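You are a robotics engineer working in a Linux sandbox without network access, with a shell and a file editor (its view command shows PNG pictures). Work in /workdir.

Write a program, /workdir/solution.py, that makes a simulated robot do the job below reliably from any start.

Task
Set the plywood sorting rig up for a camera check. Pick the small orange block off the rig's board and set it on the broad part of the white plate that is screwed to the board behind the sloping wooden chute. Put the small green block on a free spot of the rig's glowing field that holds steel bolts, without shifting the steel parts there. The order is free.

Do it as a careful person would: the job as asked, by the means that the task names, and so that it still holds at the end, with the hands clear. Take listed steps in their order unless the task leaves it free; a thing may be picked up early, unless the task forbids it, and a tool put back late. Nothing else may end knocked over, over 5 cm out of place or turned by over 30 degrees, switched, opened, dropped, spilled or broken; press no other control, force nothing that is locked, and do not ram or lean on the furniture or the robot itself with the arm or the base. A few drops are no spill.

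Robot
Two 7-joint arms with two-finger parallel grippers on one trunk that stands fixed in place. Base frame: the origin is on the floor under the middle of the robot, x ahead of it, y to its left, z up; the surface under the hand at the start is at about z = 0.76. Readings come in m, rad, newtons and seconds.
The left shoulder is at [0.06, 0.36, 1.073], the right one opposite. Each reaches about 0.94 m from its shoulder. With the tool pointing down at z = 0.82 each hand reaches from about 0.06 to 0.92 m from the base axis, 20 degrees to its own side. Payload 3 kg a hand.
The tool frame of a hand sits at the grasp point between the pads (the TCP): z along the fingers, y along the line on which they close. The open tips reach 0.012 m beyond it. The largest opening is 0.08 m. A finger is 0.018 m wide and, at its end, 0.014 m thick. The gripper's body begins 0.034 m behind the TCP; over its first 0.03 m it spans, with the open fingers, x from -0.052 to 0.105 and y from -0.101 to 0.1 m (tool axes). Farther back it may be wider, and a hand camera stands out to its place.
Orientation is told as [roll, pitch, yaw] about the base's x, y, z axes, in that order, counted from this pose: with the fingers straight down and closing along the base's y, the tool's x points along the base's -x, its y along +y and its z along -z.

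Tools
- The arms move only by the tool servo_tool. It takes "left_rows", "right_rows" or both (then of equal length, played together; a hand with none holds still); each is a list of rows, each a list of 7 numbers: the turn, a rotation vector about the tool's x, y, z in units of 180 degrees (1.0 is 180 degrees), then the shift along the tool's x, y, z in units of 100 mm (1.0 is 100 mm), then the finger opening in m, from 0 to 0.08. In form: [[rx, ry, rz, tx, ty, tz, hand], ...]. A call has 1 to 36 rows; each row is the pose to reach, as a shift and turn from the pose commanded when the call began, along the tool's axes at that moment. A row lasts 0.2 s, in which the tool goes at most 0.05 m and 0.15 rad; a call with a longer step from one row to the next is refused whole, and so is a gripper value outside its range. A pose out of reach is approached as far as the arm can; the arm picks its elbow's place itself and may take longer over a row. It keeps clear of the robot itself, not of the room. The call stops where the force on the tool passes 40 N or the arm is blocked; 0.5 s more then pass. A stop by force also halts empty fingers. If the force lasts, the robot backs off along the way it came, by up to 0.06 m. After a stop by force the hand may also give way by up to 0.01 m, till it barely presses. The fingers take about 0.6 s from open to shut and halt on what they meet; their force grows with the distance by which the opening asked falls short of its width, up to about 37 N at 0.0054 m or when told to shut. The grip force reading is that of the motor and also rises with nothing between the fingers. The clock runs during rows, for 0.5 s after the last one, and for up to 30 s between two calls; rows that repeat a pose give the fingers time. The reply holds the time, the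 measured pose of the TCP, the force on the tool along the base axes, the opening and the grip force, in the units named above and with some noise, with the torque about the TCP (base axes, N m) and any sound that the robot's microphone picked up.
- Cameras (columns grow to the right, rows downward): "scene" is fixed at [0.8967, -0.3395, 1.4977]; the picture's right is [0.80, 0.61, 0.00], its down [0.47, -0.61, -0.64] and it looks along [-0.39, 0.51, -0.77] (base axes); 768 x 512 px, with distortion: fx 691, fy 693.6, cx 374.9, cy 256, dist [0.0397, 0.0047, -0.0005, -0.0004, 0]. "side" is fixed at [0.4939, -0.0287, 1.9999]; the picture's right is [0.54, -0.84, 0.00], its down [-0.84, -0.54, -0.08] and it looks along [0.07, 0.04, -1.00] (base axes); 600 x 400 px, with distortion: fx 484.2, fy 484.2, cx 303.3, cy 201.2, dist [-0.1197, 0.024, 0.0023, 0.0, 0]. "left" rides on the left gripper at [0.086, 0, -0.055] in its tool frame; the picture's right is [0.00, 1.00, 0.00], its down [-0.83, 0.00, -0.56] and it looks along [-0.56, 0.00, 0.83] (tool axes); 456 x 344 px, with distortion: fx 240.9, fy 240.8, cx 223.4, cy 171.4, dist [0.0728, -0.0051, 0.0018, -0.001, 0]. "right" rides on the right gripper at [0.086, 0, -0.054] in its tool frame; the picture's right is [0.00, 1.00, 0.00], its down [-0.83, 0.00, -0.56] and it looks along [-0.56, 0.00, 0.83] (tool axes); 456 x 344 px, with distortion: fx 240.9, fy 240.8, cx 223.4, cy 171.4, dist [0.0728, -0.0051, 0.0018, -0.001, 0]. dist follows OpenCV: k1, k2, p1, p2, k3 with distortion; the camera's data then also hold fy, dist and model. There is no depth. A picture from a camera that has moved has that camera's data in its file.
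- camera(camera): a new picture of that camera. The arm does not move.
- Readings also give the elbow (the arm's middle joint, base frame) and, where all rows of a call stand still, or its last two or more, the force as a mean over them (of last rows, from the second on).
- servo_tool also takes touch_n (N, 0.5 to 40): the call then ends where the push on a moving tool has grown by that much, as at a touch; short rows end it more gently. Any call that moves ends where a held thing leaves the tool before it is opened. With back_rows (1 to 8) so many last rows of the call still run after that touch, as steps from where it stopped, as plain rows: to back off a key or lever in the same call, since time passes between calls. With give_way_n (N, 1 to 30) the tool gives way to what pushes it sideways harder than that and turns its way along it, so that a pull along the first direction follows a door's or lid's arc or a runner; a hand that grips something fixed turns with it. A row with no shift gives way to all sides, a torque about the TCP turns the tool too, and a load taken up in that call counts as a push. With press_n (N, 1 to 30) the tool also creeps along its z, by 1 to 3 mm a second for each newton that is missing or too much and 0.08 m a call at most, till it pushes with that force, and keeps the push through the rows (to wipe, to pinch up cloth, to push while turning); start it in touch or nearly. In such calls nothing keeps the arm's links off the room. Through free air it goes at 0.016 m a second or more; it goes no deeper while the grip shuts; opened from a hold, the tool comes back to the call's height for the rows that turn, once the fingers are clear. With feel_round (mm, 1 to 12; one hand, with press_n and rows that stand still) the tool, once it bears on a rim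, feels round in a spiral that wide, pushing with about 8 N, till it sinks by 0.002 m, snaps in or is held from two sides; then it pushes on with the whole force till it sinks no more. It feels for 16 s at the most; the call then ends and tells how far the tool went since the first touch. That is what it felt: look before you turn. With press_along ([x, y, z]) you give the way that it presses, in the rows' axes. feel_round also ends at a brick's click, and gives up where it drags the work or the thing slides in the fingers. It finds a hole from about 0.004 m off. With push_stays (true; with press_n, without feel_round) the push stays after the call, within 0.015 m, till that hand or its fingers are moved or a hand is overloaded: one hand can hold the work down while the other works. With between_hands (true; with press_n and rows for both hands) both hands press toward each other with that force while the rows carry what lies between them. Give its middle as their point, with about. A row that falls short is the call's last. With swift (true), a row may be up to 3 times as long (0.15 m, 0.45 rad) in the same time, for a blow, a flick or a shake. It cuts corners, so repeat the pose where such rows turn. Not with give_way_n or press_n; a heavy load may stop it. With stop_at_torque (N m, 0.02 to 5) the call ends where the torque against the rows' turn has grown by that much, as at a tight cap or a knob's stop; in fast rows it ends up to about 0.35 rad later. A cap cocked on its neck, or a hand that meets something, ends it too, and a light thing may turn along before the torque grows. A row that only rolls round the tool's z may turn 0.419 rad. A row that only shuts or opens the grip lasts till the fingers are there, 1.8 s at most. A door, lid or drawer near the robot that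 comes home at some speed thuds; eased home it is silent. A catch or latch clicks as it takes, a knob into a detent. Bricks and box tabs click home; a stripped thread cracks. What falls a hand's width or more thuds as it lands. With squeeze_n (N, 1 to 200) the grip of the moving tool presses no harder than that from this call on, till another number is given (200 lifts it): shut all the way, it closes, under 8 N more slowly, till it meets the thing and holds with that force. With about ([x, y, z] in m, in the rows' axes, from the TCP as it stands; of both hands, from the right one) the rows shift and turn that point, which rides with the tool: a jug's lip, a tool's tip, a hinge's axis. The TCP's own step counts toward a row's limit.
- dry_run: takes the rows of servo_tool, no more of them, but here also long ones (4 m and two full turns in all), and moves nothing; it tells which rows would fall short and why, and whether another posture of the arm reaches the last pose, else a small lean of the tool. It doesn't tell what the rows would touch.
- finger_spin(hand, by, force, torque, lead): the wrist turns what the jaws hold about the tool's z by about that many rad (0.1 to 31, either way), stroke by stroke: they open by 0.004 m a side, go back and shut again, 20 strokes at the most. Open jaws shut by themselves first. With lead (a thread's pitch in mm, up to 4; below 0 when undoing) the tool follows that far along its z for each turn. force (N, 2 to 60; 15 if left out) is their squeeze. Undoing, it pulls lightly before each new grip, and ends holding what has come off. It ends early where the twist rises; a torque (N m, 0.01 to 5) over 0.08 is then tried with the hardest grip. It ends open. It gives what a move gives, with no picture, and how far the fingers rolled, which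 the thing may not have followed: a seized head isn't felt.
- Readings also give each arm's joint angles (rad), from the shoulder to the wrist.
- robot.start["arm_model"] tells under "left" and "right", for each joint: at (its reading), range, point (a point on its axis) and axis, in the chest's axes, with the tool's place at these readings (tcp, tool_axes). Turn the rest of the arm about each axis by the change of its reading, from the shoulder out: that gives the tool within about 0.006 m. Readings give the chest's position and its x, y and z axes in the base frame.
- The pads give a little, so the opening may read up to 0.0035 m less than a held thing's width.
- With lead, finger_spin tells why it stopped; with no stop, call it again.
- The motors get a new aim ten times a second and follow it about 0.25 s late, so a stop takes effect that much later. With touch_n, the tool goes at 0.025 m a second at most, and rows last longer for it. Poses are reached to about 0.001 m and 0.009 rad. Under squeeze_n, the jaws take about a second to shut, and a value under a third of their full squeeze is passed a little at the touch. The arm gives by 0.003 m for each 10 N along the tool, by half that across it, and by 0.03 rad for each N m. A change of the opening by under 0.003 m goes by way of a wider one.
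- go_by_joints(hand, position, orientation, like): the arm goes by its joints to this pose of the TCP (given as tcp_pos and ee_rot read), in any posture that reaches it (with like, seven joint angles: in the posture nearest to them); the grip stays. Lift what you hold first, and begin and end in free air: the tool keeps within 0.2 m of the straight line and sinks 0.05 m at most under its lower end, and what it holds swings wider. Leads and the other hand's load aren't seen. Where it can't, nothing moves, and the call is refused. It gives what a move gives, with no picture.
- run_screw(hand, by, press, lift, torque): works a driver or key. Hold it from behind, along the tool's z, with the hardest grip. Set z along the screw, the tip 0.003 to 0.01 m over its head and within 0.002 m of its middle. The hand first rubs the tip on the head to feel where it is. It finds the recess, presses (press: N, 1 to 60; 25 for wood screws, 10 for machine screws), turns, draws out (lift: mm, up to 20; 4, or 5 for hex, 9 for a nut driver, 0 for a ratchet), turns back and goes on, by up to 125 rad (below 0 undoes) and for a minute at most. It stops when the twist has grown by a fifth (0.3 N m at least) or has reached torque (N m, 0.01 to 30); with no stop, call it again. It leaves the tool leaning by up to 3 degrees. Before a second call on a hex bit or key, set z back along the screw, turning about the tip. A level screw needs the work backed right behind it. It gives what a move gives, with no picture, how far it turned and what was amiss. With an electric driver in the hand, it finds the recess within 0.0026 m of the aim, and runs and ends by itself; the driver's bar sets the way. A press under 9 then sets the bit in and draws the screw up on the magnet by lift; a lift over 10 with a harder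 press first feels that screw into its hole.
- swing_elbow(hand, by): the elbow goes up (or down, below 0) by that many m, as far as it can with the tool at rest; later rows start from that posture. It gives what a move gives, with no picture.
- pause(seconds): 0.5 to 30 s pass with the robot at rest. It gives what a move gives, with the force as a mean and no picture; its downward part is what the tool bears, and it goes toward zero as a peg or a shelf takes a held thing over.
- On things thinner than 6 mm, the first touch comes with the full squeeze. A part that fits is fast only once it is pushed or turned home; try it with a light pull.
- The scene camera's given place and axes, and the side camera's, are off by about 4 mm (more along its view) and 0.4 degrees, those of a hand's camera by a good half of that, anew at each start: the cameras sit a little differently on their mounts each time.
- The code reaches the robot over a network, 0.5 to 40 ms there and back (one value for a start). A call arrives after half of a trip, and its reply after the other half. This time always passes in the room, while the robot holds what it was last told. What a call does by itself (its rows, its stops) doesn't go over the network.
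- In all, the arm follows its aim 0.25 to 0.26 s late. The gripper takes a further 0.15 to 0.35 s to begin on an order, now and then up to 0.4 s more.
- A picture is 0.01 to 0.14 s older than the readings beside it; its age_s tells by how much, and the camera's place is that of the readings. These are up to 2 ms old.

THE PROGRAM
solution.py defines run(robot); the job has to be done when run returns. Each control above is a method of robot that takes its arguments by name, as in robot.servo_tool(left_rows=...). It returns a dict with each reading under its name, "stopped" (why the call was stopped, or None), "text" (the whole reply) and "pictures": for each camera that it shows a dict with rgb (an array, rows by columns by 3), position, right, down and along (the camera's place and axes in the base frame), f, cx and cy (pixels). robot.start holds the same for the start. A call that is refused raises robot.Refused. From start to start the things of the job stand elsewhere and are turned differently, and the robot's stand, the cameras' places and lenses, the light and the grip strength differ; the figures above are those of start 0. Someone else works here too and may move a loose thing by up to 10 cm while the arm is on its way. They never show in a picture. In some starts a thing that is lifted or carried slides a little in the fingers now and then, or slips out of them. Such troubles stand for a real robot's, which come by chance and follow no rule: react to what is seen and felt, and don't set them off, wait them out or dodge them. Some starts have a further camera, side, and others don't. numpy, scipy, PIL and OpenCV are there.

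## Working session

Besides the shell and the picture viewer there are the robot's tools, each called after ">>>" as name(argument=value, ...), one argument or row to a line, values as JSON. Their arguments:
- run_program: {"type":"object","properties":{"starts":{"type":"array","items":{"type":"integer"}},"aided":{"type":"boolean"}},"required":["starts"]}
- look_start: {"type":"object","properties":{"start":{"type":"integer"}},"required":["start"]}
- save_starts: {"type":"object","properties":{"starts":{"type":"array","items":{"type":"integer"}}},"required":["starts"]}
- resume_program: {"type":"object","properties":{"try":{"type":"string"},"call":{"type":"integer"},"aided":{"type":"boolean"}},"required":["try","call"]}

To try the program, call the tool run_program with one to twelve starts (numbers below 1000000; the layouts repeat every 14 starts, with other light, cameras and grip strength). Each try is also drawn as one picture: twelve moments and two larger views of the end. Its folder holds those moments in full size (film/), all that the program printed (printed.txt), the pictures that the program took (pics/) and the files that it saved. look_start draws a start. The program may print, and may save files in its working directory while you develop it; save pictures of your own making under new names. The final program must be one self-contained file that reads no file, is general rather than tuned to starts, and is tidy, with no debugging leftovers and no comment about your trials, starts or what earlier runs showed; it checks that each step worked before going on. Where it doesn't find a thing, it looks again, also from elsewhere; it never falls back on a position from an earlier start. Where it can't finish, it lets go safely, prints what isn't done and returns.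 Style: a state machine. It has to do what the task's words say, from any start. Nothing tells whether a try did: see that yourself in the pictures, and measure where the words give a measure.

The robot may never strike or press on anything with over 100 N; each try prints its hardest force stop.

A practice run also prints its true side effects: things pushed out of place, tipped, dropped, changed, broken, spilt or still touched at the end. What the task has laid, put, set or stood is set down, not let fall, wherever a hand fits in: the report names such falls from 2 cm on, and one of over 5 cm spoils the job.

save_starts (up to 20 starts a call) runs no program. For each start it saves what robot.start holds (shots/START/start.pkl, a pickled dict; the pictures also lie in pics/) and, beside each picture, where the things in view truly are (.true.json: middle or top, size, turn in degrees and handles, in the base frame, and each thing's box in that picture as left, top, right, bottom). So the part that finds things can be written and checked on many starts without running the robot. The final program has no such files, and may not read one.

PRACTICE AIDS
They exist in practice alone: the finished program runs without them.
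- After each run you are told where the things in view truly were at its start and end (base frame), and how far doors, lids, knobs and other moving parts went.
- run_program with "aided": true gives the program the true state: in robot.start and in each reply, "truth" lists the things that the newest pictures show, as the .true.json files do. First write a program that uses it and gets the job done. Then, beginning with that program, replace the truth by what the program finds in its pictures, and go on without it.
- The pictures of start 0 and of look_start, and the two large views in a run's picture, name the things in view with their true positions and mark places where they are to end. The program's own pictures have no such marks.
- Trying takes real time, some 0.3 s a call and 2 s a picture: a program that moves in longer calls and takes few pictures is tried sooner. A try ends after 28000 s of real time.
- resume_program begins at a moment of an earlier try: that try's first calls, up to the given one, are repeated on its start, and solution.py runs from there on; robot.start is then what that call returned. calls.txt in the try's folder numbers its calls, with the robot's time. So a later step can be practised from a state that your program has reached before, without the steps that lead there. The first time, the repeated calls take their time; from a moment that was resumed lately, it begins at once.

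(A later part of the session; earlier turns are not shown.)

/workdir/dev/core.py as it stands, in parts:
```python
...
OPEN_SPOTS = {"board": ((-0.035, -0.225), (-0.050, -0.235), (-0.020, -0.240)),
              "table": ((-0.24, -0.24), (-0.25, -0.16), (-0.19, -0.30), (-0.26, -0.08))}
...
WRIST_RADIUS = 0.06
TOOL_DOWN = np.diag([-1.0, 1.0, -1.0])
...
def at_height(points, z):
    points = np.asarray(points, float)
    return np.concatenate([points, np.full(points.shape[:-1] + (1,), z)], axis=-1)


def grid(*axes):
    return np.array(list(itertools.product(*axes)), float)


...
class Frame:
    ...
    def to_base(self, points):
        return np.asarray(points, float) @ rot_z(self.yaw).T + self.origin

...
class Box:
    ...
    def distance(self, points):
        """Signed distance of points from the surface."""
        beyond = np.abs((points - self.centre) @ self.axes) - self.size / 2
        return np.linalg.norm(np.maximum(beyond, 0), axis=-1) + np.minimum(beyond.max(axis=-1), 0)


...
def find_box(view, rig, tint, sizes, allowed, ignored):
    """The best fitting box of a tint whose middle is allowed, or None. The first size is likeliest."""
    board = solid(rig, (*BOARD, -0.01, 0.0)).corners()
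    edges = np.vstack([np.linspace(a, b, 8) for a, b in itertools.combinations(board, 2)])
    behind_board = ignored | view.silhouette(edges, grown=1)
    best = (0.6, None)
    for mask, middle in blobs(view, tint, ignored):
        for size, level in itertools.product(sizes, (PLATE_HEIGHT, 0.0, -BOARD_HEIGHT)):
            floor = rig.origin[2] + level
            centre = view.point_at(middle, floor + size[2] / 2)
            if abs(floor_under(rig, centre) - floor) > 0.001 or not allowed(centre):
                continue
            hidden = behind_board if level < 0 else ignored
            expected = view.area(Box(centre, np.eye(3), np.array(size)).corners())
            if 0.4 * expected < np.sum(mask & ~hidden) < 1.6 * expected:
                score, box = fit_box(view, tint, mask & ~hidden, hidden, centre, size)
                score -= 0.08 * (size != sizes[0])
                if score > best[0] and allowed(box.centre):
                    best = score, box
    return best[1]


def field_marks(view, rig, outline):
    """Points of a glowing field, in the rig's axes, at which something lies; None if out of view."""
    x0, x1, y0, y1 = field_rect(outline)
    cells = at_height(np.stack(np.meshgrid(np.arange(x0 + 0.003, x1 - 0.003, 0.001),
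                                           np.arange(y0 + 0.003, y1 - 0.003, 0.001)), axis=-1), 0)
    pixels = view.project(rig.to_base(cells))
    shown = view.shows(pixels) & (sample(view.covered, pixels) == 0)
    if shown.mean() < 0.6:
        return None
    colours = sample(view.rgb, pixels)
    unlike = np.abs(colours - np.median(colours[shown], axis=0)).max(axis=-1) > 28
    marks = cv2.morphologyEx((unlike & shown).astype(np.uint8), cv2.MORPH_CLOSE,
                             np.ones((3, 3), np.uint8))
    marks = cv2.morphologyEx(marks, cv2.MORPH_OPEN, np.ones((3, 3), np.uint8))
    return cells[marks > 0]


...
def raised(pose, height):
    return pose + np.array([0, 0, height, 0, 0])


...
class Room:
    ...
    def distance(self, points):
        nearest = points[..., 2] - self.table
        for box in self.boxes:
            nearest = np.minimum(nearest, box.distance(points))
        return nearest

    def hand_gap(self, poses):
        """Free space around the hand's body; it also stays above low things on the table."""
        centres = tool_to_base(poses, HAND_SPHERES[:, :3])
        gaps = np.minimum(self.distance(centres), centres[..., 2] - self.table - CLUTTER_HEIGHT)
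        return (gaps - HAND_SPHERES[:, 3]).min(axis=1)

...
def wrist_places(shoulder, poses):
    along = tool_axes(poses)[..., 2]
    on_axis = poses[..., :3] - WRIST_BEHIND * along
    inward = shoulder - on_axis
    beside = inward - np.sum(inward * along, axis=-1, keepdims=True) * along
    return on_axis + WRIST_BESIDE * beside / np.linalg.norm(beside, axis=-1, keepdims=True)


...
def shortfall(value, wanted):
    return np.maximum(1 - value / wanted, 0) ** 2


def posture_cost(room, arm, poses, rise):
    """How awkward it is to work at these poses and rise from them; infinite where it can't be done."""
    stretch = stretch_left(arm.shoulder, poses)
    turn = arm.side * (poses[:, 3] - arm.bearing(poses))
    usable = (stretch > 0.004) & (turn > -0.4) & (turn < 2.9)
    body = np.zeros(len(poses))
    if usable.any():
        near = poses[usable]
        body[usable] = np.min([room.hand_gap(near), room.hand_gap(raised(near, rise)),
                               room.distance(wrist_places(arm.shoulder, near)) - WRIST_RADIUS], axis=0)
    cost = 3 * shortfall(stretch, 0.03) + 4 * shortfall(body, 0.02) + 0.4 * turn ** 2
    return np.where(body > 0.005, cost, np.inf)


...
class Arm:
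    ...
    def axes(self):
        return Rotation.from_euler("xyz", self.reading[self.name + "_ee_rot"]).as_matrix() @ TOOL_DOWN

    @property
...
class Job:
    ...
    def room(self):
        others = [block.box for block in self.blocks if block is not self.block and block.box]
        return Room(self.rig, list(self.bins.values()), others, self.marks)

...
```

```bash
cd /workdir && sed -n 860,1400p dev/core.py
```

```text
    def decide(self):
        """Choose a hand and a grasp that also suit the set-down; or move the block aside first."""
        self.count_try(0.5)
        for plan in itertools.islice(self.ranked_plans(), 12):
            self.use(plan.arm)
            if plan.arm.reaches([raised(plan.grasp, HOVER), plan.grasp, raised(plan.grasp, HOVER),
                                 raised(plan.place, HOVER), plan.place]):
                self.plan = plan
                return self.approach
        if self.block.on_site:
            self.block.placed = True
            return self.choose
        self.block.tries += 2
        raise Setback(f"the {self.block.tint} block can't be grasped where it lies")

    def approach(self):
        """Hover over the block and check that it still lies there."""
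        self.arm.grip = 0.07
        self.travel(self.porch(self.plan.grasp, (HOVER,)))
        before = self.block.box
        self.sight(self.photo(self.arm.name))
        shift = self.block.box.centre - before.centre
        turn = wrap(self.block.box.yaw - before.yaw, np.pi / 2)
        if np.linalg.norm(shift) > 0.005 or abs(turn) > 0.15:
            self.block.on_site = False
            return self.decide
        self.plan.grasp[:2] += shift[:2]
        return self.grasp

    def grasp(self):
        """Go down around the block, close the fingers and lift it."""
        arm, pose = self.arm, self.plan.grasp
        arm.grip = self.plan.opening
        arm.move(raised(pose, HOVER), NEAR_SPEED)
        self.block.released = False
        if arm.follow([pose], 0.02, touch_n=5) and arm.position[2] > pose[2] + 0.004:
            self.block.failed_grasps.append(pose)
            raise Setback("the hand met something on its way down")
        arm.set_fingers(0.0)
        if not arm.holds():
            self.block.failed_grasps.append(pose)
            raise Setback("the fingers closed on nothing")
        arm.move(raised(pose, LIFT), NEAR_SPEED)
        self.expect_load()
        return self.carry

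    def carry(self):
        """Take the block to where the camera sees its place."""
        self.travel(self.porch(self.plan.place, (0.035, 0.05, 0.065)))
        self.expect_load()
        return self.aim

    def aim(self):
        """Measure the place anew with the hand that holds the block, and go above it."""
        view = self.photo(self.arm.name)
        if self.plan.site == "plate":
            self.plate = fit_plate(view, self.rig) or self.plate
        elif self.plan.site == "field":
            self.rig = fit_rig(view, self.rig) or self.rig
            marks = field_marks(view, self.rig, self.field)
            self.marks = self.marks if marks is None else np.vstack([self.marks, marks])
        poses, costs = self.set_downs(self.arm, self.plan.site, self.plan.place[4], self.plan.rise)
        if np.isinf(costs.min()):
            raise Setback(f"there is no free place on the {self.plan.site}")
        self.plan.place = poses[costs.argmin()]
        self.travel(raised(self.plan.place, LIFT))
        self.expect_load()
        return self.set_down

    def set_down(self):
        """Lower the block till it bears on its place, and let go."""
        place = self.plan.place
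        touched = self.arm.follow([raised(place, -0.008 - self.plan.rise)], 0.01, touch_n=3)
        self.expect_load()
        if not touched or self.arm.position[2] > place[2] + BLOCK_WIDTH:
            raise Setback(f"the {self.block.tint} block does not bear on the {self.plan.site}")
        self.let_go()
        self.reviewed = False
        return self.inspect

    def review(self):
        """See that the block that was placed first still stands where it did."""
        self.reviewed = True
        view = self.photo(self.arm.name)
        for block in self.blocks:
            if block.placed and block is not self.block:
                box = self.find(view, block)
                block.placed = bool(box and np.linalg.norm(box.centre - block.box.centre) < 0.008)
        return self.choose

    def recover(self):
        """Get the hand empty and clear."""
        arm = self.arm
        try:
            if arm.grip == 0:
                arm.set_fingers(0.0)
            if arm.holds():
                self.put_back()
            if arm.grip == 0:
                self.expect_below()
                self.block.released = arm.position[2] - self.block.box.centre[2] < HARMLESS_FALL
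            self.rise()
        except (Setback, self.robot.Refused) as setback:
            print(f"recover: {setback}")
        arm.grip = max(arm.grip, RELEASE_OPENING)
        return self.choose

    def finish(self):
        """Take the hands away and tell what isn't done."""
        for arm in self.arms.values():
            try:
                self.park(arm)
            except (Setback, self.robot.Refused) as setback:
                print(f"finish: {setback}")
        for block in self.blocks:
            print(f"The {block.tint} block is on the {block.site}." if block.placed else
                  f"Not done: the {block.tint} block is not on the {block.site}.")

    # ----- looking -----

    def photo(self, camera):
        return self.view_of(camera, self.robot.camera(camera=camera)["pictures"][camera])

    def view_of(self, camera, picture):
        """A view; that of a hand has its camera's true place and knows what the hand covers."""
        view, arm = View(picture), self.arms.get(camera)
        if arm:
            view.origin += arm.axes @ arm.camera_shift
            fingers = finger_points(arm.opening)
            parts = [fingers[fingers[:, 1] < 0], fingers[fingers[:, 1] > 0]]
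            if arm.holds():
                parts.append(grid(*[(-0.02, 0.02)] * 3))
            for part in parts:
                view.covered |= view.silhouette(part @ arm.axes.T + arm.position, grown=5)
        return view

    def spot_rig_again(self):
        views = [self.photo(name) for name in self.fixed_cameras]
        for arm in self.arms.values():
            arm.move(np.array([0.5, 0.2 * arm.side, 1.08, 0.0, 0.9]), TRAVEL_SPEED)
            views.append(self.photo(arm.name))
            arm.move(arm.home, TRAVEL_SPEED)
        rig = spot_rig(views)
        if rig is None:
            raise Setback("the rig is not to be seen")
        return rig

    def measure_rig(self):
        for spot in ((0.04, 0.0, 0.0), (0.0, 0.03, 0.0), (0.03, -0.04, 0.03)):
            view = self.look_at(self.arms["left"], self.rig.to_base(spot))
            rig = view and fit_rig(view, self.rig)
            if not rig:
                continue
            self.rig = rig
            marks = [field_marks(view, rig, outline) for outline in FIELDS]
            counts = [0 if points is None else len(points) for points in marks]
            if max(counts) > 60:
                self.field, self.marks = FIELDS[np.argmax(counts)], marks[np.argmax(counts)]
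                return
        raise Setback("the glowing field with the steel parts is not to be seen")

    def look_at(self, arm, point):
        """A picture of a point by this hand from above it, or None if it can't get there."""
        room, heading = self.room(), arm.bearing(point)
        for back, height, lean in itertools.product((0.02, 0.05, 0.09, 0.14), (0.11, 0.14), (0.6, 0.8)):
            pose = np.array([[point[0] - back * np.cos(heading), point[1] - back * np.sin(heading),
                              max(point[2] + height, self.rig.origin[2] + 0.08), heading, lean]])
            if stretch_left(arm.shoulder, pose)[0] > 0.015 and room.hand_gap(pose)[0] > 0.025:
                self.use(arm)
                arm.grip = 0.08
                self.travel(pose[0])
                return self.photo(arm.name)
        return None

    def overviews(self):
        self.park(self.arm)
        for name in self.fixed_cameras:
            yield self.photo(name)
        for name, spots in (("right", ((-0.15, -0.3), (0.05, -0.2), (0.05, -0.36), (-0.3, -0.3))),
                            ("left", ((-0.15, -0.08), (0.02, 0.0), (-0.15, 0.14), (-0.32, -0.03)))):
            for spot in spots:
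                view = self.look_at(self.arms[name], self.rig.to_base((*spot, 0.03)))
                if view:
                    yield view

    def find(self, view, block):
        """The block's box in a view, or None. Things of its own colour are left out."""
        def allowed(centre):
            local = self.rig.to_local(centre)
            on_wood = block.tint == "orange" and inside(TRAY, local, 0.004)
            return inside(WORK_AREA, local) and not inside(TOWER_SIDE, local) and not on_wood

        ignored = view.covered
        if block.tint == "green":
            twin = self.find_bin(view, "green") or self.bins.get("green")
            if twin:
                ignored = ignored | view.silhouette(twin.corners(), grown=2)
        return find_box(view, self.rig, block.tint, block.sizes, allowed, ignored)

    def find_bin(self, view, tint):
        def allowed(centre):
            local = self.rig.to_local(centre)
            return inside(WORK_AREA, local) and not inside(BOARD, local)

        return find_box(view, self.rig, tint, (BIN_SIZE,), allowed, view.covered)

    def sight(self, view):
        self.note_bins(view)
        self.block.box = self.find(view, self.block)
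        if self.block.box is None:
            raise Setback(f"the {self.block.tint} block is not where it was expected")

    def note_bins(self, view):
        for tint in ("red", "green"):
            box = self.find_bin(view, tint)
            if box:
                self.bins[tint] = box

    def at_goal(self, view, block):
        if block.site == "plate":
            plate = fit_plate(view, self.rig) or self.plate or self.rig
            return bool(inside(PLATE_SEAT, plate.to_local(block.box.centre), -0.008))
        rig = fit_rig(view, self.rig) or self.rig
        return bool(inside(field_rect(self.field), rig.to_local(block.box.corners()), 0.001).all()
                    and block.box.distance(rig.to_base(self.marks + (0, 0, 0.003))).min() > 0)

    # ----- planning -----

    def room(self):
        others = [block.box for block in self.blocks if block is not self.block and block.box]
        return Room(self.rig, list(self.bins.values()), others, self.marks)

    def ranked_plans(self):
        """Plans from the best on; detours come in where the direct ways are awkward."""
        direct = self.plans(self.block.site, LEANS, [0.0], skew=20)
        yield from (plan for plan in direct if plan.cost < DETOUR_COST)
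        rises = np.linspace(0, self.block.box.size[2] - 0.003 - LEAST_GRIP_DEPTH, 4)
        detours = self.plans(self.block.stopover, MAKESHIFT_LEANS, rises, skew=45)
        yield from sorted((plan for plan in direct + detours if plan.cost >= DETOUR_COST),
                          key=lambda plan: plan.cost)

    def plans(self, site, leans, rises, skew):
        """Ways to take the block to a site. Only what one set-down costs over the easiest counts."""
        found, easiest = [], np.inf
        for arm, lean, rise in itertools.product(self.arms.values(), leans, rises):
            places, place_costs = self.set_downs(arm, site, lean, rise)
            if np.isinf(place_costs.min()):
                continue
            easiest = min(easiest, place_costs.min())
            cost, grasp, opening = self.best_grasp(arm, lean, rise, skew)
            cost += (place_costs.min() + 100 * rise + 2 * (arm.name != self.block.hand)
                     + DETOUR_COST * (site == self.block.stopover))
            if np.isfinite(cost):
                place = places[place_costs.argmin()]
                found.append(Plan(arm, grasp, opening, rise, place, site, cost))
        for plan in found:
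            plan.cost -= easiest
        return sorted(found, key=lambda plan: plan.cost)

    def best_grasp(self, arm, lean, rise, limit):
        """Cost, pose and opening of a grasp that is at most limit degrees askew to the block."""
        box, room = self.block.box, self.room()
        face, skew = np.radians(grid((0, 90, 180, 270), np.arange(-limit, limit + 1, 5))).T
        turns = face + skew
        poses = np.array([pose_around(box.centre, box.foot + rise, arm.unwrap(box.yaw + turn), lean)
                          for turn in turns])
        width = np.abs(np.sin(turns)) * box.size[0] + np.abs(np.cos(turns)) * box.size[1]
        posture = posture_cost(room, arm, poses, HOVER) + 3 * np.abs(skew)
        for failed in self.block.failed_grasps:
            posture += 3 * np.exp(-np.sum(((poses - failed) / ALIKE_GRASPS) ** 2, axis=1))
        options = []
        for opening in APPROACH_OPENINGS:
            slack = (opening - width) / 2
            costs = posture + np.where(slack > 0.003, 3 * shortfall(slack, 0.01), np.inf)
            usable = np.isfinite(costs)
            costs[usable] += finger_cost(room, poses[usable], opening, box.foot)
            options.append((costs.min(), poses[costs.argmin()], opening))
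        return min(options, key=lambda option: option[0])

    def set_downs(self, arm, site, lean, rise):
        """Poses at which the block would stand on a site, and their costs."""
        options = {"plate": self.plate_options, "field": self.field_options,
                   self.block.stopover: self.stopover_options}[site](arm)
        spots, headings, costs = (np.array(column) for column in zip(*options))
        poses = np.array([pose_around(spot, spot[2] + rise, heading, lean)
                          for spot, heading in zip(spots, headings)])
        room = self.room()
        return poses, (costs + posture_cost(room, arm, poses, LIFT)
                       + finger_cost(room, poses, RELEASE_OPENING, spots[0, 2]))

    def plate_options(self, arm):
        """Spots, headings and costs on the broad part of the plate."""
        spots = (self.plate or self.rig).to_base(at_height(PLATE_SPOTS, PLATE_HEIGHT))
        return [(spot, arm.bearing(spot) + turn, 0.6 * rank) for rank, spot in enumerate(spots)
                for turn in np.radians([-20, -10, 0, 10, 20])]

    def stopover_options(self, arm):
        """Spots in the open, with headings that leave the block square to its own hand."""
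        options = []
        for rank, spot in enumerate(self.rig.to_base(at_height(OPEN_SPOTS[self.block.stopover], 0))):
            spot[2] = floor_under(self.rig, spot)
            cost = np.inf if self.room().over_things(spot) else 0.2 * rank
            heading = self.arms[self.block.hand].bearing(spot) / 2
            options += [(spot, heading + arm.side * turn, cost) for turn in (0, np.pi / 2)]
        return options

    def field_options(self, arm):
        """Across the field, the spots at which block and fingers are clearest of parts and rim."""
        x0, x1, y0, y1 = field_rect(self.field)
        size = np.array([0.024, RELEASE_OPENING + 0.028, 1.0])
        options = []
        for turn, x in grid(np.radians(np.arange(-35, -9, 5)), np.arange(x0 + 0.02, x1 - 0.02, 0.005)):
            spots = grid([x], np.arange(y0 + 0.02, y1 - 0.02, 0.0015), [0])
            footprint = Box(np.zeros(3), rot_z(turn), size)
            parts = footprint.distance(self.marks[::5] - spots[:, None]).min(axis=1)
            ends = footprint.corners()[:, :2] + spots[:, None, :2]
            rim = np.minimum(ends - (x0, y0), (x1, y1) - ends).min(axis=(1, 2)) + 0.003
            costs = np.where(parts > 0.002, 4 * shortfall(parts, 0.012) + 2 * shortfall(rim, 0.01), np.inf)
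            options.append((self.rig.to_base(spots[costs.argmin()]), self.rig.yaw + turn, costs.min()))
        return options

    def porch(self, place, heights):
        """A clear pose short of a place and above it, from which the camera sees it."""
        room, ahead = self.room(), np.array([np.cos(place[3]), np.sin(place[3]), 0, 0, 0])
        poses = np.array([raised(place, height) - back * ahead
                          for back in (0.035, 0.02, 0.0) for height in heights])
        gaps = np.minimum(room.hand_gap(poses), room.gap(poses, self.riders()))
        return poses[np.argmax(np.minimum(gaps, 0.016))]

    # ----- acting -----

    def count_try(self, weight):
        self.block.tries += weight
        if self.block.tries > MAX_TRIES:
            raise Setback(f"the {self.block.tint} block does not stay put")

    def riders(self):
        """Points of the fingers, and of their load, in the tool's axes."""
        if not self.arm.holds():
            return np.vstack([finger_points(self.arm.opening), finger_points(self.arm.grip)])
        load = grid((-0.011, 0.011), (-0.011, 0.011), (-0.019 - self.plan.rise, 0.005))
        leaning = tool_axes(np.array([0, 0, 0, 0, self.plan.grasp[4]]))
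        return np.vstack([finger_points(self.arm.opening), load @ leaning])

    def travel(self, goal):
        arm = self.arm
        path = plan_route(self.room(), arm.pose, goal, self.riders(), arm.holds())
        if path is None:
            raise Setback(f"there is no clear way for the {arm.name} hand")
        arm.move(path, CARRY_SPEED if arm.holds() else TRAVEL_SPEED)

    def use(self, arm):
        """Make this the working arm; the other one waits out of the way."""
        if arm is not self.arm:
            self.park(self.arm)
            self.arm = arm

    def park(self, arm):
        if np.linalg.norm(arm.position - arm.home[:3]) > 0.02:
            self.arm = arm
            self.travel(arm.home)

    def expect_load(self):
        if not self.arm.holds():
            raise Setback(f"the {self.block.tint} block slipped out of the fingers")

    def expect_below(self):
        """Note that the block is to be looked for under the hand."""
        size, place = self.block.box.size, self.arm.position
        place[2] = floor_under(self.rig, place) + size[2] / 2
        self.block.box = Box(place, rot_z(self.arm.pose[3]), size)

    def let_go(self):
        arm = self.arm
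        self.expect_below()
        self.block.released = True
        arm.set_fingers(max(RELEASE_OPENING, arm.opening + 0.007))
        arm.move(raised(arm.pose, 0.04), NEAR_SPEED)

    def rise(self):
        """Lift the fingers if they are close to something."""
        if self.room().gap(self.arm.pose[None], self.riders())[0] < 0.02:
            self.arm.move(raised(self.arm.pose, 0.035), NEAR_SPEED)

    def put_back(self):
        """Set the block down where it was taken from, or else right here."""
        try:
            self.rise()
            self.travel(raised(self.plan.grasp, LIFT))
        except Setback as setback:
            print(f"put_back: {setback}")
        if self.arm.holds():
            pose, lowest = self.arm.pose, self.room().table - 0.008
            self.arm.follow([pose_around(pose, lowest, *pose[3:])], 0.012, touch_n=3)
            self.let_go()


def run(robot):
    Job(robot).run()
```

```bash
cd /workdir && cp dev/core.py dev/core_v2.py && cat > /tmp/tidy.py <<'EOF'
p='dev/core.py'
s=open(p).read()
def rep(a,b):
    global s
    assert s.count(a)==1,(s.count(a),a)
    s=s.replace(a,b)
rep('"""The best fitting box of a tint whose middle is allowed, or None. The first size is likeliest."""',
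    '"""The best fitting box of a tint at an allowed place, or None; the first size is likeliest."""')
rep('"""Points of a glowing field, in the rig\'s axes, at which something lies; None if out of view."""',
    '"""Points of a glowing field, in the rig\'s axes, where something lies; None if out of view."""')
rep('"""How awkward it is to work at these poses and rise from them; infinite where it can\'t be done."""',
    '"""How awkward it is to work at these poses and rise from them; infinite where impossible."""')
rep('''        body[usable] = np.min([room.hand_gap(near), room.hand_gap(raised(near, rise)),
                               room.distance(wrist_places(arm.shoulder, near)) - WRIST_RADIUS], axis=0)
''','''        wrist = room.distance(wrist_places(arm.shoulder, near)) - WRIST_RADIUS
        body[usable] = np.min([room.hand_gap(near), room.hand_gap(raised(near, rise)), wrist], 0)
''')
rep('''        return Rotation.from_euler("xyz", self.reading[self.name + "_ee_rot"]).as_matrix() @ TOOL_DOWN
''','''        turn = Rotation.from_euler("xyz", self.reading[self.name + "_ee_rot"])
        return turn.as_matrix() @ TOOL_DOWN
''')
rep('''        for back, height, lean in itertools.product((0.02, 0.05, 0.09, 0.14), (0.11, 0.14), (0.6, 0.8)):
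''','''        for back, height, lean in grid((0.02, 0.05, 0.09, 0.14), (0.11, 0.14), (0.6, 0.8)):
''')
rep('''        """Ways to take the block to a site. Only what one set-down costs over the easiest counts."""
''','''        """Ways to take the block to a site. A set-down counts by its cost over the easiest."""
''')
rep('''        options = []
        for rank, spot in enumerate(self.rig.to_base(at_height(OPEN_SPOTS[self.block.stopover], 0))):
''','''        options, spots = [], self.rig.to_base(at_height(OPEN_SPOTS[self.block.stopover], 0))
        for rank, spot in enumerate(spots):
''')
rep('''        options = []
        for turn, x in grid(np.radians(np.arange(-35, -9, 5)), np.arange(x0 + 0.02, x1 - 0.02, 0.005)):
''','''        options, turns = [], np.radians(np.arange(-35, -9, 5))
        for turn, x in grid(turns, np.arange(x0 + 0.02, x1 - 0.02, 0.005)):
''')
rep('''            costs = np.where(parts > 0.002, 4 * shortfall(parts, 0.012) + 2 * shortfall(rim, 0.01), np.inf)
            options.append((self.rig.to_base(spots[costs.argmin()]), self.rig.yaw + turn, costs.min()))
''','''            costs = 4 * shortfall(parts, 0.012) + 2 * shortfall(rim, 0.01)
            costs[parts <= 0.002] = np.inf
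            best = costs.argmin()
            options.append((self.rig.to_base(spots[best]), self.rig.yaw + turn, costs[best]))
''')
open(p,'w').write(s)
EOF
python3 /tmp/tidy.py && awk 'length>100{print FILENAME": "FNR": "length}' dev/core.py; python3 -m pyflakes dev/core.py 2>/dev/null; python3 -c "import ast;ast.parse(open('dev/core.py').read())" && cp dev/core.py solution.py && wc -l solution.py && grep -n "open(\|truth\|import " solution.py; ls; ls runs 2>/dev/null | tail
```

```text
1262 solution.py
10:import itertools
11:from dataclasses import dataclass, field
13:import cv2
14:import numpy as np
15:from scipy.optimize import least_squares
16:from scipy.spatial import KDTree
17:from scipy.spatial.transform import Rotation
dev
dump.py
pics
runs
shots
solution.py
start0
009_start46
009_start47
010_start48
010_start49
010_start50
010_start51
010_start52
010_start53
010_start54
010_start55
```

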